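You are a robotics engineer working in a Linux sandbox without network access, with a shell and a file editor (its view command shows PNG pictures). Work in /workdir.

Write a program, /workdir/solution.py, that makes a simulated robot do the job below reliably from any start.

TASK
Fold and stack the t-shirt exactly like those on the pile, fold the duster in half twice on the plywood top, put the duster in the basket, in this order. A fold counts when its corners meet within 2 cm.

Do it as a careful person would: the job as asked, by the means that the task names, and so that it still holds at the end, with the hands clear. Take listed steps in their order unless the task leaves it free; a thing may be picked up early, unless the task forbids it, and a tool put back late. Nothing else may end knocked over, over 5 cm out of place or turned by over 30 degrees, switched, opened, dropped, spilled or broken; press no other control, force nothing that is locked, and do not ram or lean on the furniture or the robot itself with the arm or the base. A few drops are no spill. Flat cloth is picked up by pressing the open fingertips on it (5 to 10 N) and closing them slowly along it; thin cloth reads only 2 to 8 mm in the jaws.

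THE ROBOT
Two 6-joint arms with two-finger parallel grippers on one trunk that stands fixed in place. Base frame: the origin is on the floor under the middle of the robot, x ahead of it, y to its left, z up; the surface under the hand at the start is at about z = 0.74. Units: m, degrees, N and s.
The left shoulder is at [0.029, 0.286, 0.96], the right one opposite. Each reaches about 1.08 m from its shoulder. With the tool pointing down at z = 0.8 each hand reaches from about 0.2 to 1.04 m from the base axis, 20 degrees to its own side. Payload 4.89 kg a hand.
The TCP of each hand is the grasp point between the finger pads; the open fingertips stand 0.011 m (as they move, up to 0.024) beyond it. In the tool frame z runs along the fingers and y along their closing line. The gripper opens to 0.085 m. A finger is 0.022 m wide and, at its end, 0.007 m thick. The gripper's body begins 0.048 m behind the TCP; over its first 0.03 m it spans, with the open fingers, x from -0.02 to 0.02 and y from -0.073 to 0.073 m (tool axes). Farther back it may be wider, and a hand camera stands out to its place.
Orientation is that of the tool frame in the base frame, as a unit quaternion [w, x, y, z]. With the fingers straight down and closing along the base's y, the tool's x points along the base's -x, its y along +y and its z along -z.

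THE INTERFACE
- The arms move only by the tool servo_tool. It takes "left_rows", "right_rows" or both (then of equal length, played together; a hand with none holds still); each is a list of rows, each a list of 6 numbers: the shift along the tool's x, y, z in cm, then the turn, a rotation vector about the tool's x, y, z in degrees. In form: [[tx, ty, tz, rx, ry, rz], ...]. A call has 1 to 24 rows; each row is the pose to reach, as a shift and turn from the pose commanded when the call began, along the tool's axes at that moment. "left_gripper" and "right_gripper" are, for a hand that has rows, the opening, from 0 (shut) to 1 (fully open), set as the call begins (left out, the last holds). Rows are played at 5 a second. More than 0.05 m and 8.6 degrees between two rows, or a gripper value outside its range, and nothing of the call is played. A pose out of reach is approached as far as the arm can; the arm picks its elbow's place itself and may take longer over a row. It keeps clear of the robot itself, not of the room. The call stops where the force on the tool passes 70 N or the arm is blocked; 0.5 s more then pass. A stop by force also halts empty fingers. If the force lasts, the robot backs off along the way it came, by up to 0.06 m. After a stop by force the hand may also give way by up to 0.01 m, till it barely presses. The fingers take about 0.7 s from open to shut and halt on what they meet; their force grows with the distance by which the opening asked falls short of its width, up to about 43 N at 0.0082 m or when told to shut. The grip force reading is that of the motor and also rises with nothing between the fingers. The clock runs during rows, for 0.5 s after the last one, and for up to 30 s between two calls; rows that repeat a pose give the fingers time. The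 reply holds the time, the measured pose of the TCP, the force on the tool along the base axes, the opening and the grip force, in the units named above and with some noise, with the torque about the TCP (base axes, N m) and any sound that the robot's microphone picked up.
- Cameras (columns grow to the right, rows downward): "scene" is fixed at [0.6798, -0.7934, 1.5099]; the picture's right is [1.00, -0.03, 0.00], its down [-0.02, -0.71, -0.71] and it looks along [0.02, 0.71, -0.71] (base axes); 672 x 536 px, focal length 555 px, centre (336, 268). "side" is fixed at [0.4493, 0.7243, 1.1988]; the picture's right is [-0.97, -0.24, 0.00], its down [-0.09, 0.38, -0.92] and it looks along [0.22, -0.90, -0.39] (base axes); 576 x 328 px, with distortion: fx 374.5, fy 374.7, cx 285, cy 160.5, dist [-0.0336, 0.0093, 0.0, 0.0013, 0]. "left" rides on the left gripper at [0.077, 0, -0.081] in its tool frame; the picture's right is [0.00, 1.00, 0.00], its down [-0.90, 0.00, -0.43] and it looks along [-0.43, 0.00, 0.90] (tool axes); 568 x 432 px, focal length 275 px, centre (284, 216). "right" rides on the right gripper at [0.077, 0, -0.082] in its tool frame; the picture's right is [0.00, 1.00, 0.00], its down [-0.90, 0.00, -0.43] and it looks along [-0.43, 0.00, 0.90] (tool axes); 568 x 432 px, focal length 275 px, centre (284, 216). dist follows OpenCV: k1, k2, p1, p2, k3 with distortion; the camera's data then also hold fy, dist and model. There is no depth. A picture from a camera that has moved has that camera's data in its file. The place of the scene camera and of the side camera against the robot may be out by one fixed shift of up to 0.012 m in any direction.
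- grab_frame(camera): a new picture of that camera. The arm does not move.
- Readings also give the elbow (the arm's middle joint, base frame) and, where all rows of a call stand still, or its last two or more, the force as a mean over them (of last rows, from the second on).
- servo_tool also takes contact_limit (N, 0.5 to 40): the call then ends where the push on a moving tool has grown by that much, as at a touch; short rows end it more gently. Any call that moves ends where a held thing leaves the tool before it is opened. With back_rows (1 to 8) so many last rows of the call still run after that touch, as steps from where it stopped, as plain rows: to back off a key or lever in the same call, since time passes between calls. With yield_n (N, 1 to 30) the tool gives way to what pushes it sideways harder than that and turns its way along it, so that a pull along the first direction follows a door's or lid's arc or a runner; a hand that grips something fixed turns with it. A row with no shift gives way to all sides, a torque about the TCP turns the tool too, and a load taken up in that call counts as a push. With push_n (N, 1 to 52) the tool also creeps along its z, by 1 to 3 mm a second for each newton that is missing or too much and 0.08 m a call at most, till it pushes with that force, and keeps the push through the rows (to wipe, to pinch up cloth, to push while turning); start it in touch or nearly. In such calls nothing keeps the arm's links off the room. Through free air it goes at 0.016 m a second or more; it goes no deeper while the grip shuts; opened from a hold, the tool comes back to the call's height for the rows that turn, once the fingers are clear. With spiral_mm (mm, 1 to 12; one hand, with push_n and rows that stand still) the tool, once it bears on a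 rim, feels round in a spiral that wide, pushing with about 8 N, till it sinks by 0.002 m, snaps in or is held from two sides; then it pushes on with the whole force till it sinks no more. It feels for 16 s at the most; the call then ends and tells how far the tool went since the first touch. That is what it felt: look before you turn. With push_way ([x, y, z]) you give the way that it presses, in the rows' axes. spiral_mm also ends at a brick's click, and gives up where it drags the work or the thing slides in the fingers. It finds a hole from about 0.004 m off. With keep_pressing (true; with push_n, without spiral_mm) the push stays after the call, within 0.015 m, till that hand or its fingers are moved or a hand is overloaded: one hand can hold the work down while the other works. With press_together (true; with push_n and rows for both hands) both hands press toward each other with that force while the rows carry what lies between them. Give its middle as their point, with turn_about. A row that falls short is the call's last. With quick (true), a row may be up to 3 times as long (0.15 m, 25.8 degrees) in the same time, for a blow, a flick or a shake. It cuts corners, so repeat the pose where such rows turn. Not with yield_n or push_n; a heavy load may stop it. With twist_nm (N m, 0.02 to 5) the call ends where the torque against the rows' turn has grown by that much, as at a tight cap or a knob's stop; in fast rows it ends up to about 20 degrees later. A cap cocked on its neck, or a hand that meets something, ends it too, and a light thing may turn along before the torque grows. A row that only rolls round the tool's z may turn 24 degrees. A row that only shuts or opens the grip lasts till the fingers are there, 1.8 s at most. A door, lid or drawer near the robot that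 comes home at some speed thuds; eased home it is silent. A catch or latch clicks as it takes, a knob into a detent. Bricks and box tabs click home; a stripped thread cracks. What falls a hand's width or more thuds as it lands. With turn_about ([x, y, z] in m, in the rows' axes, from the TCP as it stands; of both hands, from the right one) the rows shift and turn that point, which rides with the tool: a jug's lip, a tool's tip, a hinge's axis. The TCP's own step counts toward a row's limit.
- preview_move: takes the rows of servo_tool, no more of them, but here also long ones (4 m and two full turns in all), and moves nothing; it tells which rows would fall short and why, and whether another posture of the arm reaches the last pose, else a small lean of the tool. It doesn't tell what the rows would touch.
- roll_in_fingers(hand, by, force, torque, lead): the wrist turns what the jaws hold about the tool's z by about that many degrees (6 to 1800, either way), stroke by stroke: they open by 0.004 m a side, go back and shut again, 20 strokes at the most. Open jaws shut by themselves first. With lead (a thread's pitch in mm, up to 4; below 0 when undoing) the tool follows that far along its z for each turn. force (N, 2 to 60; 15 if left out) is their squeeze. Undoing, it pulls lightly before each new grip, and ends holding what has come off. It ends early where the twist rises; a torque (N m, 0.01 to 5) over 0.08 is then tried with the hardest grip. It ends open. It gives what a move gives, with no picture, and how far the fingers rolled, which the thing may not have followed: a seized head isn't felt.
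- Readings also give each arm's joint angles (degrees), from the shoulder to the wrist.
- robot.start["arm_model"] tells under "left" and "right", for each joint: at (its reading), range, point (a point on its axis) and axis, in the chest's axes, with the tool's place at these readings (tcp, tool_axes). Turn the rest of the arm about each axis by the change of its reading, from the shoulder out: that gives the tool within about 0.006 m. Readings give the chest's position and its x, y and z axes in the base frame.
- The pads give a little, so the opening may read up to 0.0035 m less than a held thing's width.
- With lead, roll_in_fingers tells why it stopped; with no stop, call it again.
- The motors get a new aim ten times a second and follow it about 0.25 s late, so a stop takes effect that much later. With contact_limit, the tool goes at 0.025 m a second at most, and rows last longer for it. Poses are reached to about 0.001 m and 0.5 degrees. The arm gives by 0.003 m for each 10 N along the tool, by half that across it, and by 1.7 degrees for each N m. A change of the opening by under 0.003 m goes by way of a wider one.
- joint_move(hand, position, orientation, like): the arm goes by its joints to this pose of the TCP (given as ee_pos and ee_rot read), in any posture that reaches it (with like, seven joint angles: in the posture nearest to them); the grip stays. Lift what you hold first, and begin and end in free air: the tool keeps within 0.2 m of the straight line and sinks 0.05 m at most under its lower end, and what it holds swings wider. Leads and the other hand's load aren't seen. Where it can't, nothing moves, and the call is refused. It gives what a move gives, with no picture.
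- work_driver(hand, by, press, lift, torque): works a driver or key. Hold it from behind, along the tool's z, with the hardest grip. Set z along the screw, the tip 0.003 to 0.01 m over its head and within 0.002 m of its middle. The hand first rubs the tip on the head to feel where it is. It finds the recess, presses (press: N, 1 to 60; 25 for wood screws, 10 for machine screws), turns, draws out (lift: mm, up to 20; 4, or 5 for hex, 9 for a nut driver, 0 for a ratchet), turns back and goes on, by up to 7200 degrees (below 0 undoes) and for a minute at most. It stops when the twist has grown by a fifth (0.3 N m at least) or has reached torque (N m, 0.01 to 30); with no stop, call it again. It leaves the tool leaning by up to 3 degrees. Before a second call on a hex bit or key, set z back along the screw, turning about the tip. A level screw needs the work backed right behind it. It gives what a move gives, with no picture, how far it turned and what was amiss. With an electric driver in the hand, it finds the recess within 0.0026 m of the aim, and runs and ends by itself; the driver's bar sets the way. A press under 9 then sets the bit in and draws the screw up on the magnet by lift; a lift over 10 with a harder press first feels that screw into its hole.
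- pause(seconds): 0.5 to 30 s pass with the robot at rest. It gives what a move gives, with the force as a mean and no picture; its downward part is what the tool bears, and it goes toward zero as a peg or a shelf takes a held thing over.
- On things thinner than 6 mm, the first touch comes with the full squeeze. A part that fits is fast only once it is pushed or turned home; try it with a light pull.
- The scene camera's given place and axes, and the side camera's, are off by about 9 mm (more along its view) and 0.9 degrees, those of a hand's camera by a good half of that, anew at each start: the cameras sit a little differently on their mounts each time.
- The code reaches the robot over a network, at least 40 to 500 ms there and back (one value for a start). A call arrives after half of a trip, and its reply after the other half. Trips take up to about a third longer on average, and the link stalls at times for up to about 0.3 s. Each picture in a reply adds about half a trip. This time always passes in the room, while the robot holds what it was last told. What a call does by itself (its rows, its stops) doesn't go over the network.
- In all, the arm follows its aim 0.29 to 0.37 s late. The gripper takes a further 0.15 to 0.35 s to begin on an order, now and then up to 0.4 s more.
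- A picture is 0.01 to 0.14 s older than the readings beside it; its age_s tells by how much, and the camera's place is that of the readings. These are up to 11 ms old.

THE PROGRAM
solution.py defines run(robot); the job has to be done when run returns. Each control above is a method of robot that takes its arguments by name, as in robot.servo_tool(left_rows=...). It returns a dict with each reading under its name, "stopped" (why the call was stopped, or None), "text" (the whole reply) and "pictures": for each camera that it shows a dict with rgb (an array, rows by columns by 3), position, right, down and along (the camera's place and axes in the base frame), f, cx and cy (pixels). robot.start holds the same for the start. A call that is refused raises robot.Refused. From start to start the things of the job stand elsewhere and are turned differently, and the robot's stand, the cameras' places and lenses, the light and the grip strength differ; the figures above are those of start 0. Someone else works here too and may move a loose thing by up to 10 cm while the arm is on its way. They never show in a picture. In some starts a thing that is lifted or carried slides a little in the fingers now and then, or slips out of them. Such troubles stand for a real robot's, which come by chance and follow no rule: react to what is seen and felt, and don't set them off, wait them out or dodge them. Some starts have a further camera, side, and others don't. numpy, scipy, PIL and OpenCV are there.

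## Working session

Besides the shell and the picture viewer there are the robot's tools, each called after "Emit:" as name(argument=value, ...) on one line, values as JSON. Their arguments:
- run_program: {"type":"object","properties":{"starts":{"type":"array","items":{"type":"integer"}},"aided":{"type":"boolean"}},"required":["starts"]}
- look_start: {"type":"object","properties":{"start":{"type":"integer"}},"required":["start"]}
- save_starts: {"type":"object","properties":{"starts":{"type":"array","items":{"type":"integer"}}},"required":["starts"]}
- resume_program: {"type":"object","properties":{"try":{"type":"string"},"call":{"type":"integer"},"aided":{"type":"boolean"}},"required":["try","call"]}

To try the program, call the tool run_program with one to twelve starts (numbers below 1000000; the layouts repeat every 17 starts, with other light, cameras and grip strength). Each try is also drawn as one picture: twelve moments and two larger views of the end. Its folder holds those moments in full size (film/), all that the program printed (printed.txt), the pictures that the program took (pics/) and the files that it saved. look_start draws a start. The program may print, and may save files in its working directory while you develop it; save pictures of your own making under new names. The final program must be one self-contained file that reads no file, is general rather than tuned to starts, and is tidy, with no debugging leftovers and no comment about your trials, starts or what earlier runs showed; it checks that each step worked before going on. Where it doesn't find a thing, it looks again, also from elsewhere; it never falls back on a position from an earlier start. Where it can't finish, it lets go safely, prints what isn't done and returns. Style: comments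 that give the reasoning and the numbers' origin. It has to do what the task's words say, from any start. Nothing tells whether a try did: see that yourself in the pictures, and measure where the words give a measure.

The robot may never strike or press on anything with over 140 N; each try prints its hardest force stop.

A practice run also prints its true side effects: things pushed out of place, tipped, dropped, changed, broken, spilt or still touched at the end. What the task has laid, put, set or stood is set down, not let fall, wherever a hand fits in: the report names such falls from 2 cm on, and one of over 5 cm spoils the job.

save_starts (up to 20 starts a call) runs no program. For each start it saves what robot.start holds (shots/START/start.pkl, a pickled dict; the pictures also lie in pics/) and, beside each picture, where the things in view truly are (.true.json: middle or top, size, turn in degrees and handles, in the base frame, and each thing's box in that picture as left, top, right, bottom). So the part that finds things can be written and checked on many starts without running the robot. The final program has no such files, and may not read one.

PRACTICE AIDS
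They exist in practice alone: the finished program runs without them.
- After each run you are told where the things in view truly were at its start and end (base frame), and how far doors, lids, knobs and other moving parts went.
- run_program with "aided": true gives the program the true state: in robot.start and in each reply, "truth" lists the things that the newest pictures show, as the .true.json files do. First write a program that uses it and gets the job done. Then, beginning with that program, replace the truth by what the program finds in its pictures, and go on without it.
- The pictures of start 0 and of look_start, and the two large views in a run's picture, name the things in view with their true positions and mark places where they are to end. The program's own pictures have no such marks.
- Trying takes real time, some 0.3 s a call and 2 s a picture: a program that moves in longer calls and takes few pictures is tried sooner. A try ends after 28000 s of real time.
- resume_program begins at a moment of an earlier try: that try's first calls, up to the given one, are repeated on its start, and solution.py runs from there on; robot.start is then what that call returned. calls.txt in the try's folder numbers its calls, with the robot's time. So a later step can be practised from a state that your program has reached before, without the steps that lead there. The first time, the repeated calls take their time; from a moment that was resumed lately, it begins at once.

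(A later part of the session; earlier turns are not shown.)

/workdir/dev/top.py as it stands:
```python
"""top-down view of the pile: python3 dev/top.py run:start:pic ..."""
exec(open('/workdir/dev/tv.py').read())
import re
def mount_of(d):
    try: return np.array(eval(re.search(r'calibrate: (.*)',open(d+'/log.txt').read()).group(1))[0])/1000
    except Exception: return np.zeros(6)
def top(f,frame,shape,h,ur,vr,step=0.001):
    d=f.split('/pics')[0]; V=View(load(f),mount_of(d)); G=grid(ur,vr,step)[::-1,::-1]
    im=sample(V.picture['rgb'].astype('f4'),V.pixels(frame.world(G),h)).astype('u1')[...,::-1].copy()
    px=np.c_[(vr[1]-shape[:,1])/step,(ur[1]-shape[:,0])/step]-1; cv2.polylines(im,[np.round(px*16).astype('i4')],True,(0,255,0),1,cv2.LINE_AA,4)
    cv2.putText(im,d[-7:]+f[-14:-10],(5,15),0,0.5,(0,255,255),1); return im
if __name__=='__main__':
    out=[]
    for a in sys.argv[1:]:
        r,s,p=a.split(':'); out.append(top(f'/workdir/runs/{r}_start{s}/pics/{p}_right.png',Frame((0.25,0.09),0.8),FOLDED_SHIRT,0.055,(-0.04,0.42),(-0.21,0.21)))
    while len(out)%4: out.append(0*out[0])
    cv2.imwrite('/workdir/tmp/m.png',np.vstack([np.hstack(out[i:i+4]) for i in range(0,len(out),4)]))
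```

```bash
cd /workdir; cat src/d_find.py src/e_eye.py
```

```text
# ------------------------------------------------------------------------------------------ shapes
# All measured in the pictures. A shirt's frame has u from the hem toward the collar, and its
# origin in the middle of the crease that halves it.

PILE_SIDE = 0.143    # the shirts on the pile are twice this wide
SIDE = 0.131         # the side creases; they open out by 0.015 toward the ends while the shirt hangs
CREASE = 0.335       # from the hem; this brings the hem's corners under the ends of the shoulders
PILE_TOP = 0.04      # two folded shirts
RIM = 0.055          # the basket's height
BASKET_FLOOR = 0.004
NECK = [(0.688, 0.09), (0.70, 0.08), (0.686, 0.04), (0.681, 0.0)]
OPEN_SIDE = [(0, 0.248), (0.415, 0.249), (0.399, 0.297), (0.532, 0.381), (0.645, 0.211)] + NECK
FOLDED_SIDE = [(0, SIDE), (0.673, SIDE)] + NECK
PILED_SIDE = [(CREASE, PILE_SIDE), (0.669, PILE_SIDE)] + NECK


def shirt_shape(left, right):
    return np.vstack([left, np.multiply(right, [1, -1])[-2::-1]]) - [CREASE, 0]


def rectangle(length, width):
    return np.array([(-1, -1), (1, -1), (1, 1), (-1, 1)]) * [length / 2, width / 2]


FLAT_SHIRT = shirt_shape(OPEN_SIDE, OPEN_SIDE)
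STRIP = shirt_shape(FOLDED_SIDE, FOLDED_SIDE)
FOLDED_SHIRT = shirt_shape(PILED_SIDE, PILED_SIDE)
BASKET = rectangle(0.29, 0.33)


def rims_of(view, mask, height):
    """The rims of the mask's patches, largest first, as points on the plane at that height.

    Each comes with whether the view shows all of it. Patches under 400 pixels are noise.
    """
    fine = cv2.resize(mask.astype(np.float32), None, fx=2, fy=2).round().astype(np.uint8)
    rims = cv2.findContours(fine, cv2.RETR_EXTERNAL, cv2.CHAIN_APPROX_NONE)[0]
    rims = [rim[::2, 0] / 2 - 0.25 for rim in sorted(rims, key=cv2.contourArea, reverse=True)
            if cv2.contourArea(rim) > 4 * 400]
    return [(view.ground(rim[view.shows(rim)], height), view.shows(rim).all()) for rim in rims]


def distance_to(polygon, points):
    """How far each point is from the polygon's rim."""
    spans = np.roll(polygon, -1, axis=0) - polygon
    offsets = points[..., None, :] - polygon
    share = np.clip((offsets * spans).sum(-1) / np.maximum((spans ** 2).sum(-1), 1e-9), 0, 1)
    return np.linalg.norm(offsets - share[..., None] * spans, axis=-1).min(-1)


def along(polygon, step=0.005):
    return np.vstack([np.linspace(start, end, int(np.linalg.norm(end - start) / step) + 1, False)
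                      for start, end in zip(polygon, np.roll(polygon, -1, axis=0))])


def search(view, mask, shape, height, angles):
    """The frame, to 1 cm, in which the shape is most filled by the mask and least bordered by it."""
    step = 0.01
    cells = int(np.linalg.norm(shape, axis=1).max() / step) + 5
    points = grid(*np.add(PLYWOOD, [-cells * step, cells * step]), step)
    values, shown = view.on_table(mask, points, height)
    votes = (2 * values - 1) * (shown & on_plywood(points))
    best = -np.inf
    for angle in angles:
        stamp = np.zeros((2 * cells + 1,) * 2, np.float32)
        corners = Frame((0, 0), angle).world(shape)[:, ::-1] / step + cells
        cv2.fillPoly(stamp, [np.round(16 * corners).astype(np.int32)], 1, shift=4)
        stamp = 2 * stamp - cv2.dilate(stamp, np.ones((7, 7), np.uint8))
        scores = cv2.matchTemplate(votes, stamp, cv2.TM_CCORR)
        if scores.max() > best:
            best = scores.max()
            row, column = np.unravel_index(scores.argmax(), scores.shape)
            frame = Frame(points[row + cells, column + cells], angle)
    return frame


def refine(frame, shape, edges):
    """Shift and turn the frame till the shape lies on the edge points near it."""
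    for band in (0.04, 0.02):
        near = edges[distance_to(shape, frame.local(edges)) < band]
        if len(near) < 20:
            break

        def misses(trial):    # the angle is scaled to move the rim about as much as the shifts do
            return distance_to(shape, Frame(trial[:2], 100 * trial[2]).local(near))

        fit = least_squares(misses, np.r_[frame.origin, frame.angle / 100], loss="cauchy",
                            f_scale=band / 4).x
        frame = Frame(fit[:2], 100 * fit[2])
    return frame


def corner_frame(rim, angle):
    """A four-cornered cloth's frame, with u near the given angle, and its corners in that frame.

    Folded along v, a cloth that is a little skew misses by its length times the error in the one
    pair of edges and by its width times that in the other. So each pair counts by its square.
    """
    angle += wrap(cv2.minAreaRect(rim.astype(np.float32))[2] - angle, 90)
    corners = rim[np.argmax(Frame((0, 0), angle).local(rim) @ rectangle(2, 2).T, axis=0)]
    spans = rectangle(1, 1).T @ corners
    errors = wrap(np.array([heading(spans[0]), heading(spans[1]) - 90]) - angle)
    frame = Frame(corners.mean(0), angle + np.average(errors, weights=(spans ** 2).sum(1)))
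    return frame, frame.local(corners)


# ----------------------------------------------------------------------------------------- looking
# All measuring is done with the right hand's camera, whose error can be found by moving it.
# A viewpoint is the point on the table that it looks at, its distance and the hand's yaw.

PARKED = pose((0.42, 0.33), 0.33)    # the left hand waits beside the table, out of the picture
OVER_TABLE = [((0.58, -0.45), 0.6, 0), ((0.58, -0.45), 0.6, 90), ((0.5, -0.3), 0.62, -90)]
OVER_PILE = [((0.44, 0.06), 0.55, 90), ((0.5, -0.02), 0.6, 0), ((0.5, 0.0), 0.6, 180)]
OVER_BASKET = [((0.82, 0.07), 0.5, 180), ((0.78, 0.0), 0.6, 90), ((0.76, -0.02), 0.6, 0)]


class Sighting:
    """A thing as one view shows it: its frame, its shape in that frame, and its rim's points."""

    def __init__(self, view, colour, height, frame, shape, edges):
        self.view, self.colour, self.height = view, colour, height
        self.frame, self.shape, self.edges = frame, shape, edges
        self.outline, self.size = frame.world(shape), np.ptp(shape, axis=0)
        self.confirmed = False    # whether a second look has shown it in the same place

    def offset(self, other):
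        return np.abs(self.outline - other.outline).max()

    def corner_gap(self):
        """How far apart the corners of a folded duster lie; u points away from its crease.

        The rim shows whichever layer sticks out. Layers that are turned against each other widen
        its far end by the gap, and a crease that is off the middle lengthens it by half the gap.
        """
        (length, width), rim = self.size, self.frame.local(self.edges)
        crease = np.median(rim[(rim[:, 0] < 0) & (np.abs(rim[:, 1]) < 0.35 * width), 0])
        corners = rim[np.argmax(rim @ [[1, 1], [1, -1]], axis=0), 0]
        far_end = rim[rim[:, 0] > corners.min() - 0.02, 1]
        return np.hypot(2 * max(0, corners.max() - crease - length),
                        np.ptp(far_end) - width - 0.002)

    def covers(self, points, margin):
        outline = self.outline.astype(np.float32)
        depths = [cv2.pointPolygonTest(outline, point, True)
                  for point in points.reshape(-1, 2).tolist()]
        return np.reshape(depths, points.shape[:-1]) > -margin


class Eye:
    """Finds the things with the right hand's camera."""

    def __init__(self, robot, arms):
        self.robot, self.arms = robot, arms
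        self.mount = self.orange_level = self.pale_level = None

    def picture(self):
        return self.robot.grab_frame(camera="right")["pictures"]["right"]

    def picture_from(self, point, distance, yaw):
        """The camera sits 0.077 beside the fingers and 0.105 behind their tips. The middle of what
        they leave free of its picture is 10 degrees off their line. That ray is aimed at the point,
        from as nearly above as the arm reaches."""
        cos, sin = unit(10)
        tips_to_point = [0.077 - distance * sin, 0, distance * cos - 0.105]
        for extra in range(30):
            spot = pose(point, 0, yaw, extra * self.arms.outward("right", point) - 10 * unit(yaw))
            spot[:3] -= tool_at(spot)[1].apply(tips_to_point)
            if self.arms.reaches("right", spot):
                break
        self.arms.go({"left": PARKED, "right": spot}, opening=WIDEST, step=0.045, rest=2)
        return self.picture()

    def calibrate(self):
        """Measure how the camera sits on the hand and how it sees the colours."""
        point, far, _ = OVER_TABLE[0]
        area = ((0.27, 1.0), (-1.05, -0.2))    # clear of the pile and the basket, which stand up
        for _ in range(3):
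            pictures = [self.picture_from(point, *stance) for stance in
                        ((far, 0), (0.33, -90), (0.42, 0), (0.33, 90), (0.56, 90), (far, 0))]
            first, last = View(pictures[0]), View(pictures[-1])
            self.learn_colours(last, area)
            if not self.differ(first, last, self.orange, 0, grid(*area, 0.004)):
                self.mount = find_mount(pictures[1:], area)
                return
        raise Unfinished("the things on the table don't keep still")

    def learn_colours(self, view, area):
        points = grid(*area, 0.005)
        redness, shown = view.on_table(view.tint(RED, GREEN), points, 0)
        blueness, _ = view.on_table(view.tint(BLUE, RED), points, 0)
        level = 0.15    # plywood has 0.05 to 0.11, orange cloth 0.17 to 0.31
        for _ in range(3):
            wood, cloth = redness[shown & (redness < level)], redness[shown & (redness >= level)]
            if min(len(wood), len(cloth)) > 500:
                level = 0.6 * np.median(wood) + 0.4 * np.median(cloth)
        self.orange_level = level
        # The white basket is bluer than plywood by about 0.17.
        self.pale_level = np.median(blueness[shown & (redness < level)]) + 0.07

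    def orange(self, view):
        return view.tint(RED, GREEN) > self.orange_level

    def pale(self, view):
        return view.tint(BLUE, RED) > self.pale_level

    @staticmethod
    def blue(view):
        return view.tint(BLUE, RED) > 0.18    # the duster has about 0.38, white 0

    @staticmethod
    def lit(view):
        brightness = view.rgb.max(-1)    # the other hand, which may be in the way, is black
        return brightness > 0.55 * np.median(brightness)

    @staticmethod
    def is_wide(patch):
        """Whether these points of a 0.004 grid make up a band wider than 0.012."""
        return cv2.erode(patch.astype(np.uint8), np.ones((4, 4), np.uint8)).sum() > 25

    def differ(self, before, now, colour, height, points, among=True):
        """Whether the colour has come or gone."""
        was, shown_before = before.on_table(colour(before), points, height)
        has, shown_now = now.on_table(colour(now), points, height)
        clear = now.on_table(self.lit(now), points, height)[0] > 0.5
        return self.is_wide((np.abs(was - has) > 0.5) & shown_before & shown_now & clear & among)

    def glance(self):
        """The view from where the camera is, and a grid on the table under it."""
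        view = View(self.picture(), self.mount)
        return view, grid(*np.add.outer(view.place[:2], [-0.3, 0.3]), 0.004)

    def has_moved(self, cloth):
        """Whether the cloth lies elsewhere now, as far as the camera sees from where it is.

        Creases stand up to 0.012 high, and seem shifted by as much in a view that slants by 45
        degrees. What is seen at a flatter angle is left out.
        """
        now, points = self.glance()
        steep = np.linalg.norm(points - now.place[:2], axis=-1) < now.place[2] - TABLE
        return self.differ(cloth.view, now, cloth.colour, cloth.height, points,
                           steep & cloth.covers(points, 0.035))

    def has_gone(self, basket):
        """Whether plywood shows where the basket stood. What the hands carry may hide some of it."""
        now, points = self.glance()
        bare, shown = now.on_table(self.lit(now) & ~self.pale(now), points, basket.height)
        return self.is_wide((bare > 0.5) & shown & basket.covers(points, -0.01))

    def views(self, viewpoints):
        return (View(self.picture_from(*viewpoint), self.mount) for viewpoint in viewpoints)

    def find(self, shape, colour, height, angles, viewpoints, slack, share=0.9, beside=None):
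        """The thing of that shape, or None. That share of its outline, as far as it is in view and
        not on the thing beside it, must have an edge within the slack."""
        for view in self.views(viewpoints):
            mask = colour(view)
            edges = np.vstack([rim for rim, _ in rims_of(view, mask, height)] + [np.zeros((0, 2))])
            if beside:
                edges = edges[~beside.covers(edges, 0.02)]
            if len(edges) < 100:
                continue
            frame = refine(search(view, mask, shape, height, angles), shape, edges)
            outline = frame.world(along(shape))
            usable = view.shows(view.pixels(outline, height))
            if beside:
                usable &= ~beside.covers(outline, 0.025)
            gaps = cKDTree(edges).query(outline[usable])[0]
            if usable.mean() > 0.55 and np.mean(gaps < slack) > share:
                return Sighting(view, colour, height, frame, shape, edges)
        return None

    def find_duster(self, angle, viewpoints, slack, size=None):
        """The duster, with u near the given angle, if it lies as a rectangle of that size."""
        height = 0.007    # in the basket, or folded on the plywood
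        for view in self.views(viewpoints):
            rims = [rim for rim, whole in rims_of(view, self.blue(view), height)
                    if whole and on_plywood(rim.mean(0))]
            if rims:
                frame, corners = corner_frame(rims[0], angle)
                shape = rectangle(*(2 * np.abs(corners).mean(0) if size is None else size))
                duster = Sighting(view, self.blue, height, frame, shape, rims[0])
                if distance_to(duster.outline, duster.edges).max() < slack:
                    return duster
        return None
```

```bash
cd /workdir; cat src/f_job.py
```

```text
# --------------------------------------------------------------------------------------- the steps

class Hold:
    """How the two hands hold a crease that runs along v of a frame; the jaws close along u.

    They pinch at half to either side of v = middle and then draw apart by spread each, so that the
    crease doesn't sag. With vee each leans toward the other, which keeps the wrists apart. The
    turns are their yaws against u: at (-90, 90) both cameras are on the outside.
    """

    def __init__(self, half, spread=0.0, vee=(0, 0), turns=(-90, 90), middle=0.0):
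        self.half, self.spread, self.middle = half, spread, middle
        self.vee, self.turns = vee, turns

    def at(self, frame, u=0.0, height=0.0, tilt=0.0):
        """Both hands' poses. With tilt the fingers lean toward +u."""
        half = self.half + self.spread * (height > 0)
        return {hand: pose(frame.point(u, self.middle + side * half), height, frame.angle + turn,
                           tilt * frame.u - side * inward * frame.v)
                for hand, side, inward, turn in zip(HANDS, (1, -1), self.vee, self.turns)}


# How to pinch: the jaws' first opening, and the least and the most that they then read. A layer is
# doubled in the jaws and reads about 0.0035 (shirt) or 0.0028 (duster). Too little is a miss, or
# the top layer alone where both are needed. Too much is a wad, which squeezes out when lifted.
Grip = namedtuple("Grip", "width least most force", defaults=[7])
SHIRT_LAYER = Grip(0.04, 0.0015, 0.0065)
SHIRT_ANY = Grip(0.04, 0.0015, 0.012)
SHIRT_AND_FLAP = Grip(0.065, 0.0055, 0.014)
DUSTER_LAYER = Grip(0.045, 0.0018, 0.0065)
DUSTER_HALVES = Grip(0.05, 0.003, 0.0088)
DUSTER_CREASE = Grip(0.04, 0.0018, 0.014, force=5)
SLANT, FOLD_VEE, PACKET_VEE, INSET = 0.0, (6, 8), (8, 10), 0.008

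TILT = 25    # fingers that point along the laid cloth leave its crease lying, not standing
# The strip is held this far from its middle. That takes a side flap along, near enough to its
# centre of weight for it to hang straight, and leaves room for both wrists.
STRIP_GRIP = 0.072
# Where the duster is folded: clear of the pile, and askew so that the arms reach both creases.
HALF_PLACE = Frame((0.596, -0.301), 60)
PACKET_PLACE = HALF_PLACE.shifted(0, turn=-90)
CORNER_GAP = 0.02    # what the task allows


class Job:
    def __init__(self, robot):
        self.arms = Arms(robot)
        self.eye = Eye(robot, self.arms)
        self.taken_from = None    # the poses in which the cloth was last pinched
        self.pile = self.basket = self.packet = None

    def carry(self, hold, *stations, **pace):
        """Take both hands through the stations, each given as to Hold.at."""
        self.arms.go(*(hold.at(*station) for station in stations), **pace)

    def pick_up(self, seen, hold, place, lift, grip, floor=0.0):
        """Pinch the cloth at one station and take it through those of the lift."""
        arms, spots = self.arms, hold.at(*place)
        arms.go(*({hand: at_height(spot, height) for hand, spot in spots.items()}
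                  for height in (0.17, 0.09)), opening=WIDEST, rest=2)
        if not seen.confirmed and self.eye.has_moved(seen):
            raise Interrupted("the cloth has been moved")
        self.taken_from, loose = spots, spots
        for _ in range(3):
            arms.pinch(loose, grip.width, floor, grip.force)
            loose = {hand: spots[hand] for hand in HANDS
                     if not grip.least < arms.opening(hand) < grip.most}
            if not loose:
                # Pressed tips slide by a millimetre or two. Made up for afterwards, that would
                # stretch the duster with 4 N, and the inner layers would creep out of the jaws.
                hold.half = arms.span() / 2
                try:
                    return self.carry(hold, *lift, step=0.035)
                except Interrupted:
                    # Cloth that slips early falls back where it was and can be pinched again.
                    loose = {hand: spots[hand] for hand in spots if hand not in arms.holding}
                    if not loose or arms.at["right"][2] > floor + 0.1:
                        raise
                    arms.go({hand: at_height(spot, floor + 0.01) for hand, spot in spots.items()})
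            arms.undo_pinch(list(loose), grip.width, grip.force)
        raise Interrupted("the fingers get no hold of the cloth")

    def put_back(self):
        """Lay what the hands still hold where it was taken from, and leave them open and high."""
        arms = self.arms
        heights = [arms.at[hand][2] for hand in HANDS]
        if arms.holding and min(heights) > 0.02:
            arms.holding.clear()
            arms.go(*({hand: at_height(spot, level) for hand, spot in self.taken_from.items()}
                      for level in (max(heights), 0.018)), step=0.03)
        arms.let_go(0.04, rise=max(0.0, 0.15 - min(arms.at[hand][2] for hand in HANDS)))

    def step(self, name, seen, find, act, find_result):
        """Act on the thing seen and give the result found. While that isn't there and the thing is
        found as it was before, try again."""
        for _ in range(4):
            if seen is None:
                break
            try:
                act(seen)
                result = find_result()
                if result:
                    return result
                print(f"{name}: it doesn't lie as it should")
            except Interrupted as trouble:
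                print(f"{name}: {trouble}")
                self.put_back()
            before, seen = seen, find()
            if seen:
                seen.confirmed = seen.offset(before) < 0.005
        raise Unfinished(f"couldn't {name}")

    # ----- the shirt

    def find_pile(self, height=PILE_TOP / 2, slack=0.025):    # it is widest half way up
        return self.eye.find(FOLDED_SHIRT, self.eye.orange, height, range(-45, 46, 3), OVER_PILE,
                             slack)

    def find_shirt(self, shape, angles):
        return self.eye.find(shape, self.eye.orange, 0.003, angles, OVER_TABLE, slack=0.02,
                             beside=self.pile)

    def fold_and_stack_shirt(self):
        self.eye.calibrate()
        self.pile = self.find_pile()
        if not self.pile:
            raise Unfinished("the pile isn't to be seen")
        find_flat = partial(self.find_shirt, FLAT_SHIRT, range(-180, 180, 5))
        shirt = find_flat()
        if not shirt:
            raise Unfinished("no flat t-shirt is to be seen")
        # The shirt lies across in front of the robot; its collar points left or right.
        collar_left = shirt.frame.u[1] > 0
        angles = np.arange(-45, 46, 3) + (90 if collar_left else -90)
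        near_folded = (FOLDED_SIDE, OPEN_SIDE) if collar_left else (OPEN_SIDE, FOLDED_SIDE)
        find_half = partial(self.find_shirt, shirt_shape(*near_folded), angles)
        find_strip = partial(self.find_shirt, STRIP, angles)
        shirt = self.step("fold the shirt's near side", shirt, find_flat, self.fold_near_side,
                          find_half)
        self.step("fold the shirt's far side", shirt, find_half, self.fold_far_side, find_strip)
        self.pile = self.find_pile() or self.pile
        shirt = find_strip()
        if shirt and self.beyond_left_hand(shirt) > 0.03:
            shirt = self.step("draw the shirt within reach", shirt, find_strip, self.draw_nearer,
                              find_strip)
        self.pile = self.step("stack the shirt", shirt, find_strip, self.stack, self.find_stack)

    @staticmethod
    def across(shirt):
        """The shirt's frame, turned so that u runs across it away from the robot."""
        return shirt.frame.shifted(0, turn=-90 * np.sign(shirt.frame.u[1]))

    def fold_side(self, shirt, crease, lift, lay):
        # 0.31 to either side is 0.025 inside the hem and the shoulder. The cameras are inside.
        # The knit is stretchy: a spread of 0.01 tautens it with 2 N.
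        hold = Hold(0.31, 0.01, turns=(90, -90))
        self.pick_up(shirt, hold, (crease,), lift, SHIRT_LAYER)
        self.carry(hold, *lay, step=0.03)
        self.arms.let_go(0.03)

    def fold_near_side(self, shirt):
        """The side with its sleeve is 0.25 long and must hang clear before it is laid under. The
        same move brings the shirt toward the robot, so that the left hand reaches the far crease,
        and close up to the pile. With the collar to the left it is turned a little toward the
        way that it will lie on the pile."""
        start = self.across(shirt)
        turn = np.clip((-5 if shirt.frame.u[1] > 0 else -2) - start.angle, -10, 10)
        middle = (0.465, self.pile.outline[:, 1].min() - 0.37)
        start, end = start.shifted(-SIDE), Frame(middle, start.angle + turn).shifted(-SIDE)
        self.fold_side(shirt, start,
                       [(start, 0.005, 0.04), (start.toward(end, 0.3), 0.1, 0.2),
                        (start.toward(end, 0.7), 0.23, 0.31), (end, 0.3, 0.27)],
                       [(end, 0.145, 0.125, TILT / 2), (end, 0.015, 0.012, TILT)])

    def fold_far_side(self, shirt):
        """The crease goes round the first one on an arc, so the folded side stays where it is."""
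        crease = self.across(shirt).shifted(SIDE)
        self.fold_side(shirt, crease,
                       [(crease, -0.008, 0.04), (crease, -0.06, 0.13), (crease, -0.15, 0.21),
                        (crease, -0.25, 0.245)],
                       [(crease, -0.12, 0.105, -TILT / 2), (crease, -0.012, 0.014, -TILT)])

    def beyond_left_hand(self, shirt):
        """How far the left hand's place on the last crease is past the 0.89 it reaches upright."""
        place = shirt.frame.point(0, STRIP_GRIP)
        return np.linalg.norm(place - self.arms.bases["left"][:2]) - 0.89

    @staticmethod
    def strip_hold(shirt, half):
        """With the collar to the left, the right wrist can't turn its camera to the outside. That
        hand then leans to make room for it."""
        if shirt.frame.u[1] > 0:
            return Hold(half, 0.002, vee=(2, 18), turns=(-90, -90))
        return Hold(half, 0.002, vee=(5, 5))

    def draw_nearer(self, shirt):
        """Draw the strip along by its left end, high enough for that end to come onto the pile."""
        way = np.sign(shirt.frame.u[1])
        end = shirt.frame.shifted(way * 0.3)
        pull = way * (self.beyond_left_hand(shirt) / 0.85 + 0.01)    # 0.85 of it is toward the arm
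        self.pick_up(shirt, self.strip_hold(shirt, 0.105), (end,),
                     [(end, 0.15 * pull, 0.04), (end, 0.6 * pull, 0.07),
                      (end, pull, PILE_TOP + 0.015)], SHIRT_ANY)
        self.arms.let_go(0.04)

    def stack(self, shirt):
        """Lift the strip by its middle till both halves hang (0.365), and lay it on the pile from
        the collar's end to the crease's. The last 0.03 of the cloth is in the jaws."""
        strip, pile = shirt.frame.shifted(0.009), self.pile.frame
        hold, way = self.strip_hold(shirt, STRIP_GRIP), np.sign(strip.u[1])
        self.pick_up(shirt, hold, (strip,),
                     [(strip, 0, 0.03), (strip, way * 0.04, 0.2), (strip, way * 0.11, 0.41)],
                     SHIRT_AND_FLAP)
        halfway = Frame(pile.point(0.33, -0.19), (strip.angle + pile.angle) / 2)
        self.carry(hold, (halfway, 0, 0.43), (pile, 0.435, 0.42), step=0.035)
        self.carry(hold, (pile, 0.42, PILE_TOP + 0.33), (pile, 0.147, PILE_TOP + 0.085, 8),
                   (pile, 0.036, PILE_TOP + 0.022, 15), step=0.03)
        self.arms.let_go(0.035)

    def find_stack(self):
        """The pile, if the shirt on it hasn't changed its outline."""
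        stack = self.find_pile(PILE_TOP + 0.015, slack=0.035)
        return stack if stack and stack.offset(self.pile) < 0.035 else None

    # ----- the duster
    # Once it is folded, the u of its frame points away from the last crease. Folded twice it is a
    # packet, with both halves of the first crease along its side toward -v.

    def fold_duster(self):
        find_flat = partial(self.eye.find_duster, 0, OVER_BASKET, 0.016)    # its edges are wavy
        flat = find_flat()
        if not flat:
            raise Unfinished("no flat duster is to be seen")
        length, width = flat.size
        find_half = partial(self.find_fold, HALF_PLACE, (length / 2, width))
        half = self.step("fold the duster once", flat, find_flat, self.fold_once, find_half)
        self.packet = self.step("fold the duster again", half, find_half, self.fold_again,
                                partial(self.find_packet, (width / 2, length / 2)))

    def find_fold(self, place, size, lay_again=None, yaw=HALF_PLACE.angle):
        """The duster, folded to that size and lying about at that place, if its corners meet.

        Layers that hang from their crease fall into line by themselves, so a packet that is untidy
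        is laid again. In the end 0.003 is allowed for the error of measuring.
        """
        viewpoints = [(place.origin, 0.3, yaw), (place.origin, 0.45, yaw), (place.origin, 0.55, 0)]
        find = partial(self.eye.find_duster, place.angle, viewpoints, 0.05, size)
        duster = find()
        for _ in range(2):
            if lay_again and duster and duster.corner_gap() > CORNER_GAP:
                try:
                    lay_again(duster)
                except Interrupted as trouble:
                    print(f"tidy the duster: {trouble}")
                    self.put_back()
                duster = find()
        return duster if duster and duster.corner_gap() < CORNER_GAP + 0.003 else None

    def find_packet(self, size):
        return self.find_fold(PACKET_PLACE, size, self.lay_packet_again)

    @staticmethod
    def middle_line(duster, turn=0):
        """The frame of the line that halves the duster, and half that line's length. The edges are
        wavy, so the line's ends are taken from the rim."""
        frame = duster.frame.shifted(0, turn=turn)
        rim = frame.local(duster.edges)
        ends = rim[np.abs(rim[:, 0]) < 0.012, 1]
        return frame.shifted(0, (ends.max() + ends.min()) / 2), np.ptp(ends) / 2

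    @staticmethod
    def narrow_hold(half, vee, inset=0.02):
        """Hold the second crease 0.026 from the open edges and that far from the first crease."""
        return Hold(half - (inset + 0.026) / 2, -0.0005, vee, middle=(inset - 0.026) / 2)

    def draw_down(self, hold, crease, slant, first, *others):
        """Take the hands through stations toward the crease, slanting in from its +v side."""
        def station(u, height, tilt):
            return crease.shifted(0, slant * u), u, height, tilt

        self.carry(hold, station(*first), step=0.03, rest=5)    # a second to stop swinging
        self.carry(hold, *(station(*other) for other in others), step=0.02)

    def lay(self, hold, place, hanging, slant=0.0):
        """Lay down what hangs, with its middle at that place and its crease toward -u.

        It is given a second to stop swinging. The hands then travel 1.4 times what they sink,
        which draws every layer taut from the crease, and so their corners together.
        """
        self.draw_down(hold, place.shifted(-hanging / 2), slant, (1.75 * hanging, hanging + 0.015, TILT / 2),
                       (1.65 * hanging, 0.95 * hanging, TILT / 2), (0.8 * hanging, 0.68 * hanging, TILT),
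                       (0.3 * hanging, 0.33 * hanging, TILT), (0, 0.013, TILT))
        self.arms.let_go(0.028)

    def fold_once(self, duster):
        """Lift the duster out by its middle line and lay it on the plywood, one half under."""
        line, half = self.middle_line(duster)
        hold, hanging = Hold(half - 0.025, turns=(-90, -90)), duster.size[0] / 2
        clear = hanging + RIM + 0.05
        self.pick_up(duster, hold, (line,), [(line, 0, 0.04), (line, -0.03, clear)], DUSTER_LAYER,
                     floor=BASKET_FLOOR)
        self.carry(hold, (line.toward(HALF_PLACE.shifted(hanging), 0.8), 0, clear), step=0.035)
        self.lay(hold, HALF_PLACE, hanging)

    def fold_again(self, duster):
        """The left hand is at the open edges, and needs more room there to catch both."""
        line, half = self.middle_line(duster, turn=-90)
        hold, hanging = self.narrow_hold(half, FOLD_VEE, INSET), duster.size[1] / 2
        self.pick_up(duster, hold, (line,), [(line, 0.005, 0.04), (line, 0.04, 0.83 * hanging)],
                     DUSTER_HALVES, floor=0.002)
        self.lay(hold, PACKET_PLACE, hanging, SLANT)

    def take_packet(self, duster, floor=0.0):
        """One finger comes down beside the crease and the other above the cloth. The hand leans
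        so that the first is the lower: it gets under the crease, and that rides up it into the
        jaws with all its layers. A pinch from on top would take the upper layers alone."""
        hold, rim = self.narrow_hold(duster.size[1] / 2, PACKET_VEE), duster.frame.local(duster.edges)
        left, right = (duster.frame.point(rim[np.abs(rim[:, 1] - v) < 0.012, 0].min(), v)
                       for v in (hold.half, -hold.half))
        crease = Frame((left + right) / 2, heading(left - right) - 90)
        beside = DUSTER_CREASE.width / 2 - 0.007    # the lower finger lands 0.007 off the crease
        self.pick_up(duster, hold, (crease, beside, 0, 15),
                     [(crease, 0.025, 0.05, 10), (crease, 0.09, duster.size[0])], DUSTER_CREASE,
                     floor + 0.002)
        return hold, crease

    def lay_packet_again(self, duster):
        hold, _ = self.take_packet(duster)
        self.lay(hold, PACKET_PLACE, duster.size[0], SLANT)

    def put_duster_away(self):
        self.step("put the duster in the basket", self.packet,
                  partial(self.find_packet, self.packet.size), self.carry_to_basket,
                  self.find_in_basket)

    def carry_to_basket(self, duster):
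        # Its far sides may be against the wall, which is as pale: half its outline must do.
        self.basket = self.eye.find(BASKET, self.eye.pale, RIM, range(-45, 46, 3), OVER_BASKET,
                                    slack=0.015, share=0.45)
        if not self.basket:
            raise Unfinished("the basket isn't to be seen")
        hanging, clear = duster.size[0], duster.size[0] + RIM + 0.05
        hold, crease = self.take_packet(duster)
        self.carry(hold, (crease, 0.12, clear), (self.basket.frame, 0.03, clear, 15), step=0.035,
                   rest=2)
        if self.eye.has_gone(self.basket):
            self.carry(hold, (crease, 0.15, clear), step=0.035)
            self.lay(hold, PACKET_PLACE, hanging, SLANT)
            raise Interrupted("the basket has been moved")
        self.lay_in_basket(hold, hanging)

    def lay_in_basket(self, hold, hanging):
        """As on the plywood, but with the shorter run and the smaller tilt that there is room for.
        It ends a little past the middle, so that the leaning hands stay clear of the near rim."""
        self.draw_down(hold, self.basket.frame.shifted(0.005 - hanging / 2), SLANT,
                       (0.172, hanging + 0.02, 20), (0.168, 0.98 * hanging, 20),
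                       (0.088, 0.75 * hanging, 20), (0.033, 0.36 * hanging, 20), (0, 0.018, 15))
        self.arms.let_go(0.028, rise=0.15)

    def lay_in_basket_again(self, duster):
        hold, _ = self.take_packet(duster, BASKET_FLOOR)
        self.lay_in_basket(hold, duster.size[0])

    def find_in_basket(self):
        duster = self.find_fold(self.basket.frame, self.packet.size, self.lay_in_basket_again, 180)
        return duster if duster and self.basket.covers(duster.edges, -0.01).all() else None


def run(robot):
    job = Job(robot)
    tasks = [("fold and stack the t-shirt", job.fold_and_stack_shirt),
             ("fold the duster twice", job.fold_duster),
             ("put the duster in the basket", job.put_duster_away)]
    try:
        while tasks:
            tasks[0][1]()
            print("Done:", tasks.pop(0)[0])
    except (Unfinished, Interrupted, robot.Refused) as reason:
        print(f"Stopped: {reason}. Not done:", "; ".join(name for name, _ in tasks))
        with suppress(Interrupted, robot.Refused):
            job.put_back()
```

```bash
cd /workdir; for f in dev/build.sh dev/proxy.py dev/peek.py dev/watch.py dev/e10.py dev/brief.sh dev/stk.py dev/corner.py dev/cg.py; do echo "=== $f"; cat $f; done; ls runs | tail -12
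```

```text
=== dev/build.sh
#!/bin/bash
# build.sh [dev files...] : solution.py = src + the dev files
cd /workdir; cat src/[a-z]_*.py "$@" > solution.py; python3 -m py_compile solution.py && echo built
=== dev/proxy.py


import os, time, re
class Logged:
    def __init__(s,robot):
        s.r=robot; s.start=robot.start; s.Refused=robot.Refused; s.f=open('log.txt','w'); s.t0=time.time(); s.n=0; s.truth={}
        m=re.search(r'start(\d+)',os.getcwd()); s.number=int(m.group(1)) if m else 0
    def say(s,*a): s.f.write(' '.join(map(str,a))+'\n'); s.f.flush()
    def __getattr__(s,name):
        def f(**k):
            import inspect
            try: L=getattr(s.r,name)(**k)
            except Exception as e: s.say('      !! refused',name,e); raise
            s.n+=1
            for t in L.get('truth',[]): s.truth[t['name']]=t
            tag='/'.join(f'{x.function}' for x in inspect.stack(0)[1:5][::-1] if x.function not in('call','run','job','<module>'))
            if name=='grab_frame': s.say(f"#{s.n} picture {k['camera']}"); return L
            if name=='preview_move': s.say(f"#{s.n} preview",L['text']); return L
            if k.get('push_n'): tag+=' shut' if k.get('left_gripper',k.get('right_gripper'))==0 else ' push'
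            s.say(f"#{s.n} [{time.time()-s.t0:.0f}s t={L['t']:.1f}] {tag}",*[f"| {h[0]} {np.round(L[h+'_ee_pos'],3).tolist()} F{L[h+'_ft_force']} o{L[h+'_opening']}" for h in HANDS if h+'_rows' in k])
            for l in L['text'].split('\n'):
                if not l.startswith(('left_','right_','chest','t:','left joints','right joints')): s.say('      !!',l,L['left_joint angles'],L['right_joint angles'])
            return L
        return f
=== dev/peek.py
PEEK=True
=== dev/watch.py

def _watch(robot):
    say=robot.say
    def show(S): return S and f"{np.round(S.frame.origin,3).tolist()} {S.frame.angle:.1f} size {np.round(np.ptp(S.shape,axis=0),3).tolist()} worst {np.round(np.percentile(distance_to(S.shape,S.frame.local(S.edges[S.covers(S.edges,0.04)])),[50,90,100]),3).tolist()}"
    def spy(cls,name,fmt):
        old=getattr(cls,name)
        def new(self,*a,**k):
            r=old(self,*a,**k); say(f'   {name}:',fmt(self,r)); return r
        setattr(cls,name,new)
    spy(Eye,'find',lambda s,r:show(r)); spy(Eye,'find_duster',lambda s,r:r and show(r)+f' gap {r.corner_gap():.3f}'); spy(Eye,'has_moved',lambda s,r:r)
    spy(Eye,'calibrate',lambda s,r:(np.round(1000*s.mount,1).tolist(),round(float(s.orange_level),3)))
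    spy(Arms,'pinch',lambda s,r:[s.opening(h) for h in HANDS]); spy(Eye,'has_gone',lambda s,r:r)
    import builtins
    globals()['print']=lambda *a:(say('   PRINT',*a),builtins.print(*a))
    def peek(job,hand,target,eye,yaw):
        d=np.subtract(target,eye); t=np.degrees(np.arctan2(np.hypot(*d[:2]),-d[2]))
        spot=pose(eye,eye[2],yaw,(t-10)*unit(yaw)); spot[:3]-=tool_at(spot)[1].apply([0.077,0,-0.105])
        try:
            job.arms.go({hand:at_height(spot,spot[2]+0.12)},{hand:spot},rest=2,step=0.045); robot.grab_frame(camera=hand); job.arms.go({hand:at_height(spot,spot[2]+0.12)},step=0.045)
        except Interrupted as e: say('   peek',e)
    globals()['peek']=peek
    old_fold=Job.fold_duster; old_away=Job.put_duster_away
    def fold(self):
        if PEEK and self.pile:
            p=self.pile.frame; peek(self,'right',(*p.point(0.31,-0.14),0.045),(*p.point(0.31,-0.33),0.17),90)
            self.arms.go({'right':pose((0.5,-0.3),0.35,0)},step=0.045); peek(self,'left',(*p.point(0.27,0.14),0.045),(*p.point(0.27,0.33),0.17),-90)
        old_fold(self)
        if PEEK:
            G=self.packet.frame; peek(self,'right',(*G.point(0.06,0),0.0),(*G.point(0.06,-0.2),0.2),G.angle+90)
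    Job.fold_duster=fold
    def away(self):
        try: old_away(self)
        finally:
            if PEEK and self.basket:
                G=self.basket.frame; peek(self,'right',(*G.point(0.07,0),0.0),(*G.point(0.07,-0.2),0.22),G.angle+90)
    Job.put_duster_away=away
    def snap():
        for c in('scene','side'):
            if c in robot.start['pictures']: robot.grab_frame(camera=c)
    old_stack,old_carry=Job.stack,Job.carry
    def carry(self,hold,*st,**k):
        if len(st)==3 and len(st[2])==4:    # the lay on the pile
            mid=(st[0][0],*(0.65*np.r_[st[0][1:],0]+0.35*np.r_[st[1][1:]]))
            old_carry(self,hold,st[0],mid,**k); snap(); old_carry(self,hold,*st[1:],**k)
        else: old_carry(self,hold,*st,**k); snap()
    def stack(self,shirt):
        Job.carry=carry
        try: old_stack(self,shirt)
        finally: Job.carry=old_carry
    if globals().get('SNAP'): Job.stack=stack
    if 'vary' in globals(): vary(robot)
_run=run
def run(robot):
    robot=Logged(robot); _watch(robot)
    try: _run(robot)
    except Exception:
        import traceback; robot.say('      !!',traceback.format_exc()[-600:]); print('crashed, see log')
PEEK=globals().get("PEEK",False)
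=== dev/e10.py

# the second fold, photographed
def drag_away(A):
    g=np.array([0.55,-0.74])
    A.go({'right':pose(g,0.15,90)}); A.pinch({'right':pose(g,0,90)},0.04,0,7)
    A.holding=set(); A.go({'right':pose(g+[0,-0.05],0.05,90)},{'right':pose((0.5,-1.1),0.1,90)},step=0.045); A.let_go(0.05,['right'],0.2)
def experiment(robot):
    J=Job(robot); n=robot.number; G=globals(); A=J.arms
    G.update(CORNER_GAP=0.1,INSET=(0.004,0.011)[n%2],SLANT=0.1); robot.say('vary',INSET)
    J.eye.calibrate(); drag_away(J.arms)
    flat=J.eye.find_duster(0,OVER_BASKET,0.016); length,width=flat.size
    J.fold_once(flat); find_half=partial(J.find_fold,HALF_PLACE,(length/2,width)); half=find_half()
    old=Job.carry
    def snap(): robot.grab_frame(camera='right'); robot.say('   snap')
    def carry(self,hold,*st,**k):
        if len(st)==4: snap()
        old(self,hold,*st,**k)
    Job.carry=carry; J.fold_again(half)
    J.packet=J.find_packet((width/2,length/2))
    P=J.packet.frame; peek(J,'right',(*P.point(0.06,0),0.0),(*P.point(0.06,-0.2),0.2),P.angle+90)
    G['SLANT']=0.2; J.put_duster_away(); D=J.find_in_basket()
    for sl in (0.3,0.1):
        G['SLANT']=sl; J.lay_in_basket_again(D); D=J.find_in_basket()
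        P=J.basket.frame; peek(J,'right',(*P.point(0.07,0),0.0),(*P.point(0.07,-0.2),0.22),P.angle+90)
    print('all done')
def run(robot):
    robot=Logged(robot); _watch(robot)
    try: experiment(robot)
    except Exception:
        import traceback; robot.say('      !!',traceback.format_exc()[-900:]); print('crashed, see log')
=== dev/brief.sh
#!/bin/bash
# brief.sh run : last close of each pinch, truths and warnings
for d in /workdir/runs/$1_start*; do echo "== $d"; grep -v '^#' $d/log.txt | cut -c1-${2:-220}; grep '^#.*t=' $d/log.txt | tail -1 | cut -c1-40; done
=== dev/stk.py
"""per start: top view of the stack and both side close-ups: python3 dev/stk.py NNN"""
exec(open('/workdir/dev/top.py').read().split("if __name__")[0])
rows=[]
for d in sorted(glob.glob(f'/workdir/runs/{sys.argv[1]}_start*')):
    pics=sorted(f for f in glob.glob(d+'/pics/*.png') if not f.split('/')[-1].startswith('000')); L=open(d+'/log.txt').read().split('\n'); k=-1; row=[]
    for i,l in enumerate(L):
        if not re.match(r'#\d+ picture',l): continue
        k+=1
        if 'Done: fold and stack' in L[min(i+2,len(L)-1)]: row=[cv2.resize(top(pics[k],Frame((0.25,0.09),0.8),FOLDED_SHIRT,0.055,(-0.03,0.39),(-0.21,0.21)),(300,300),interpolation=cv2.INTER_AREA)]
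        elif row and len(row)<3 and 'peek' in L[i-1]:
            im=cv2.imread(pics[k]); im=(im[95:245,218:568] if len(row)==1 else im[95:245,0:350])[::-1,::-1]; row.append(cv2.resize(im,None,fx=2,fy=2,interpolation=cv2.INTER_CUBIC))
    if row: rows.append(np.hstack(row))
W=max(r.shape[1] for r in rows); cv2.imwrite('/workdir/tmp/m.png',np.vstack([np.pad(r,((0,0),(0,W-r.shape[1]),(0,0))) for r in rows]))
=== dev/corner.py
"""rectified zoom of the packets: python3 dev/corner.py NNN"""
exec(open('/workdir/dev/tri.py').read())
rows=[]
for d in sorted(glob.glob(f'/workdir/runs/{sys.argv[1]}_start*')):
    pics=sorted(f for f in glob.glob(d+'/pics/*.png') if not f.split('/')[-1].startswith('000')); L=open(d+'/log.txt').read().split('\n'); k=-1; row=[]; last=None
    for i,l in enumerate(L):
        if not re.match(r'#\d+ picture',l): continue
        k+=1; m=re.search(r'find_duster: (\[.*?\]) ([-\d.]+) size \[0\.1[34]',L[i+1])
        if m: last=(k,Frame(eval(m.group(1)),float(m.group(2))))
        elif last and 'peek' in L[i-1] and last[0]==k-1:
            F=last[1]; ims=[]
            for j in (k-1,k):
                V=View(load(pics[j]),mount_of(d)); P=F.world(grid((0.03,0.095),(0.015,0.09),0.0003)[::-1,::-1])
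                px=V.pixels(P,0.008 if F.origin[0]>.7 else 0.005).astype('f4'); im=cv2.remap(cv2.imread(pics[j]),px[...,0],px[...,1],cv2.INTER_CUBIC)
                b=im[...,0].astype('f4'); msk=b-im[...,2]>40; lo,hi=np.percentile(b[msk],[1,99]) if msk.any() else (0,255)
                g=np.clip((b-lo)/(hi-lo+1)*200+30,0,255).astype('u1'); im=np.where(msk[...,None],g[...,None],im).astype('u1').copy()
                for t in range(0,250,33): cv2.line(im,(t,0),(t,5),(0,0,255)); cv2.line(im,(0,t),(5,t),(0,0,255))
                cv2.putText(im,d[-3:]+' '+pics[j].split('/')[-1][:3],(8,20),0,0.45,(0,0,255),1); ims.append(im)
            row+=ims
    rows.append(row[:8])
n=max(map(len,rows)); cv2.imwrite('/workdir/tmp/m.png',np.vstack([np.hstack(r+[np.zeros_like(rows[0][0])]*(n-len(r))) for r in rows]))
=== dev/cg.py
"""corner gap estimate for every folded duster found in some runs"""
exec(open('/workdir/dev/tri.py').read())
def sightings(d):
    pics=sorted(f for f in glob.glob(d+'/pics/*.png') if not f.split('/')[-1].startswith('000')); k=-1
    for l in open(d+'/log.txt'):
        if re.match(r'#\d+ picture',l): k+=1
        m=re.match(r'\s+find_duster: (\[.*?\]) ([-\d.]+) size (\[.*?\])',l)
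        if m:
            V=View(load(pics[k]),mount_of(d)); rim=[r for r,w in rims_of(V,Eye.blue(V),0.007) if w and on_plywood(r.mean(0))][0]
            f,c=corner_frame(rim,float(m.group(2))); yield pics[k][-13:-10],Sighting(V,None,0.007,f,rectangle(*eval(m.group(3))),rim)
if __name__=='__main__':
  for r in sys.argv[1:]:
    for d in sorted(glob.glob(f'/workdir/runs/{r}_start*')):
        out=[]
        for p,S in sightings(d):
            length,width=S.size
            if length>0.2: continue
            rim=S.frame.local(S.edges)
            crease=np.median(rim[(rim[:,0]<0)&(np.abs(rim[:,1])<0.35*width),0]); C=rim[np.argmax(rim@[[1,1],[1,-1]],axis=0)]
            out.append(f"{p}{'S' if width>.2 else 'P'} u{np.round(2000*(C[:,0]-crease-length)).astype(int).tolist()} v{1000*(np.ptp(rim[rim[:,0]>C[:,0].min()-0.02,1])-width):.0f} g{1000*S.corner_gap():.0f}")
        print(d[-12:],' | '.join(out))
024_start408
024_start409
024_start410
024_start411
025_start412
025_start413
025_start414
025_start415
026_start416
026_start417
026_start418
026_start419
```

```bash
cd /workdir; python3 dev/corner.py 026 && cp tmp/m.png tmp/m1.png; cat dev/pk.py dev/tri.py dev/snaps.py dev/shape.py; python3 dev/pk.py 026 && cp tmp/m.png tmp/m2.png
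```

```text
"""packet pictures (finds and the close-up after each) of a run, cropped on the duster: python3 dev/pk.py NNN"""
import sys,re,glob,cv2,numpy as np
rows=[]; S=int(sys.argv[2]) if len(sys.argv)>2 else 280
for d in sorted(glob.glob(f'/workdir/runs/{sys.argv[1]}_start*')):
    pics=sorted(f for f in glob.glob(d+'/pics/*.png') if not f.split('/')[-1].startswith('000'))
    L=open(d+'/log.txt').read().split('\n'); k=-1; row=[]; on=False
    for i,l in enumerate(L):
        if not re.match(r'#\d+ picture',l): continue
        k+=1; packet=bool(re.search(r'find_duster.*size \[0\.1[34]',L[i+1])); on|=packet
        if packet or (on and 'peek' in L[i-1]):
            im=cv2.imread(pics[k]); m=((im[...,0].astype(int)-im[...,2])>45).astype('u1'); m=cv2.morphologyEx(m,cv2.MORPH_OPEN,np.ones((5,5)))
            if not m.any(): continue
            n,lab,st,_=cv2.connectedComponentsWithStats(m); x,y,w,h,_=st[1+st[1:,4].argmax()]; s=int(max(w,h)*0.58); cx,cy=x+w//2,y+h//2
            im=cv2.copyMakeBorder(im,s,s,s,s,0)[cy:cy+2*s,cx:cx+2*s]; im=cv2.resize(im,(S,S),interpolation=cv2.INTER_CUBIC)
            cv2.putText(im,d[-3:]+' '+pics[k].split('/')[-1][:3],(3,12),0,0.45,(0,255,255),1); row.append(im)
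    rows.append(row[:9])
n=max(map(len,rows)); cv2.imwrite('/workdir/tmp/m.png',np.vstack([np.hstack(r+[np.zeros((S,S,3),'u1')]*(n-len(r))) for r in rows]))
exec(open('/workdir/dev/top.py').read().split("if __name__")[0])
def view(r,s,p):
    d=f'/workdir/runs/{r}_start{s}'; return View(load(f'{d}/pics/{p}_right.png'),mount_of(d))
def tri(*obs):
    A=np.zeros((3,3)); b=np.zeros(3)
    for V,px in obs:
        d=((np.array(px,float)-V.centre)/V.focal)@V.axes[:2]+V.axes[2]; d/=np.linalg.norm(d); P=np.eye(3)-np.outer(d,d); A+=P; b+=P@V.place
    return np.linalg.solve(A,b)-[0,0,TABLE]
"""snap pictures of one camera: python3 dev/snaps.py NNN right"""
import sys,re,glob,cv2,numpy as np
rows=[]
for d in sorted(glob.glob(f'/workdir/runs/{sys.argv[1]}_start*')):
    pics=sorted(f for f in glob.glob(d+'/pics/*.png') if not f.split('/')[-1].startswith('000'))
    L=open(d+'/log.txt').read().split('\n'); k=-1; row=[]
    for i,l in enumerate(L):
        if not re.match(r'#\d+ picture',l): continue
        k+=1
        if 'snap' in L[i+1] and sys.argv[2] in l:
            im=cv2.imread(pics[k])[40:320,124:444]; g=cv2.cvtColor(im,cv2.COLOR_BGR2LAB); g[...,0]=cv2.createCLAHE(2,(3,3)).apply(g[...,0]); im=cv2.cvtColor(g,cv2.COLOR_LAB2BGR)
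            cv2.putText(im,d[-3:]+' '+pics[k].split('/')[-1][:3],(3,12),0,0.45,(0,255,255),1); row.append(im)
    rows.append(row[:6])
n=max(map(len,rows)); cv2.imwrite('/workdir/tmp/m.png',np.vstack([np.hstack(r+[np.zeros_like(rows[0][0])]*(n-len(r))) for r in rows]))
exec(open('/workdir/dev/tri.py').read())
im=np.full((1000,1800,3),255,'u1'); C=[]; H=[]
for r in ('022','023','024','025','026'):
  for d in sorted(glob.glob(f'/workdir/runs/{r}_start*')):
    pics=sorted(f for f in glob.glob(d+'/pics/*.png') if not f.split('/')[-1].startswith('000')); k=-1; seen=0
    for l in open(d+'/log.txt'):
        if re.match(r'#\d+ picture',l): k+=1
        m=re.match(r'\s+find_duster: (\[.*?\]) ([-\d.]+) size (\[.*?\])',l)
        if m and seen<2:
            V=View(load(pics[k]),mount_of(d)); rim=[r for r,w in rims_of(V,Eye.blue(V),0.007) if w and on_plywood(r.mean(0))][0]
            f,c=corner_frame(rim,float(m.group(2))); P=f.local(rim); (C,H)[seen].append(c)
            col=tuple(int(x) for x in np.random.randint(0,200,3))
            cv2.polylines(im,[np.round((np.c_[-P[:,1],-P[:,0]]*2800+[450+900*seen,500])*16).astype('i4')],True,col,1,cv2.LINE_AA,4); seen+=1
for X in (C,H): print(np.round(1000*np.mean(X,0),1).tolist(),np.round(1000*np.std(X,0),1).tolist())
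cv2.imwrite('/workdir/tmp/m.png',im)
```

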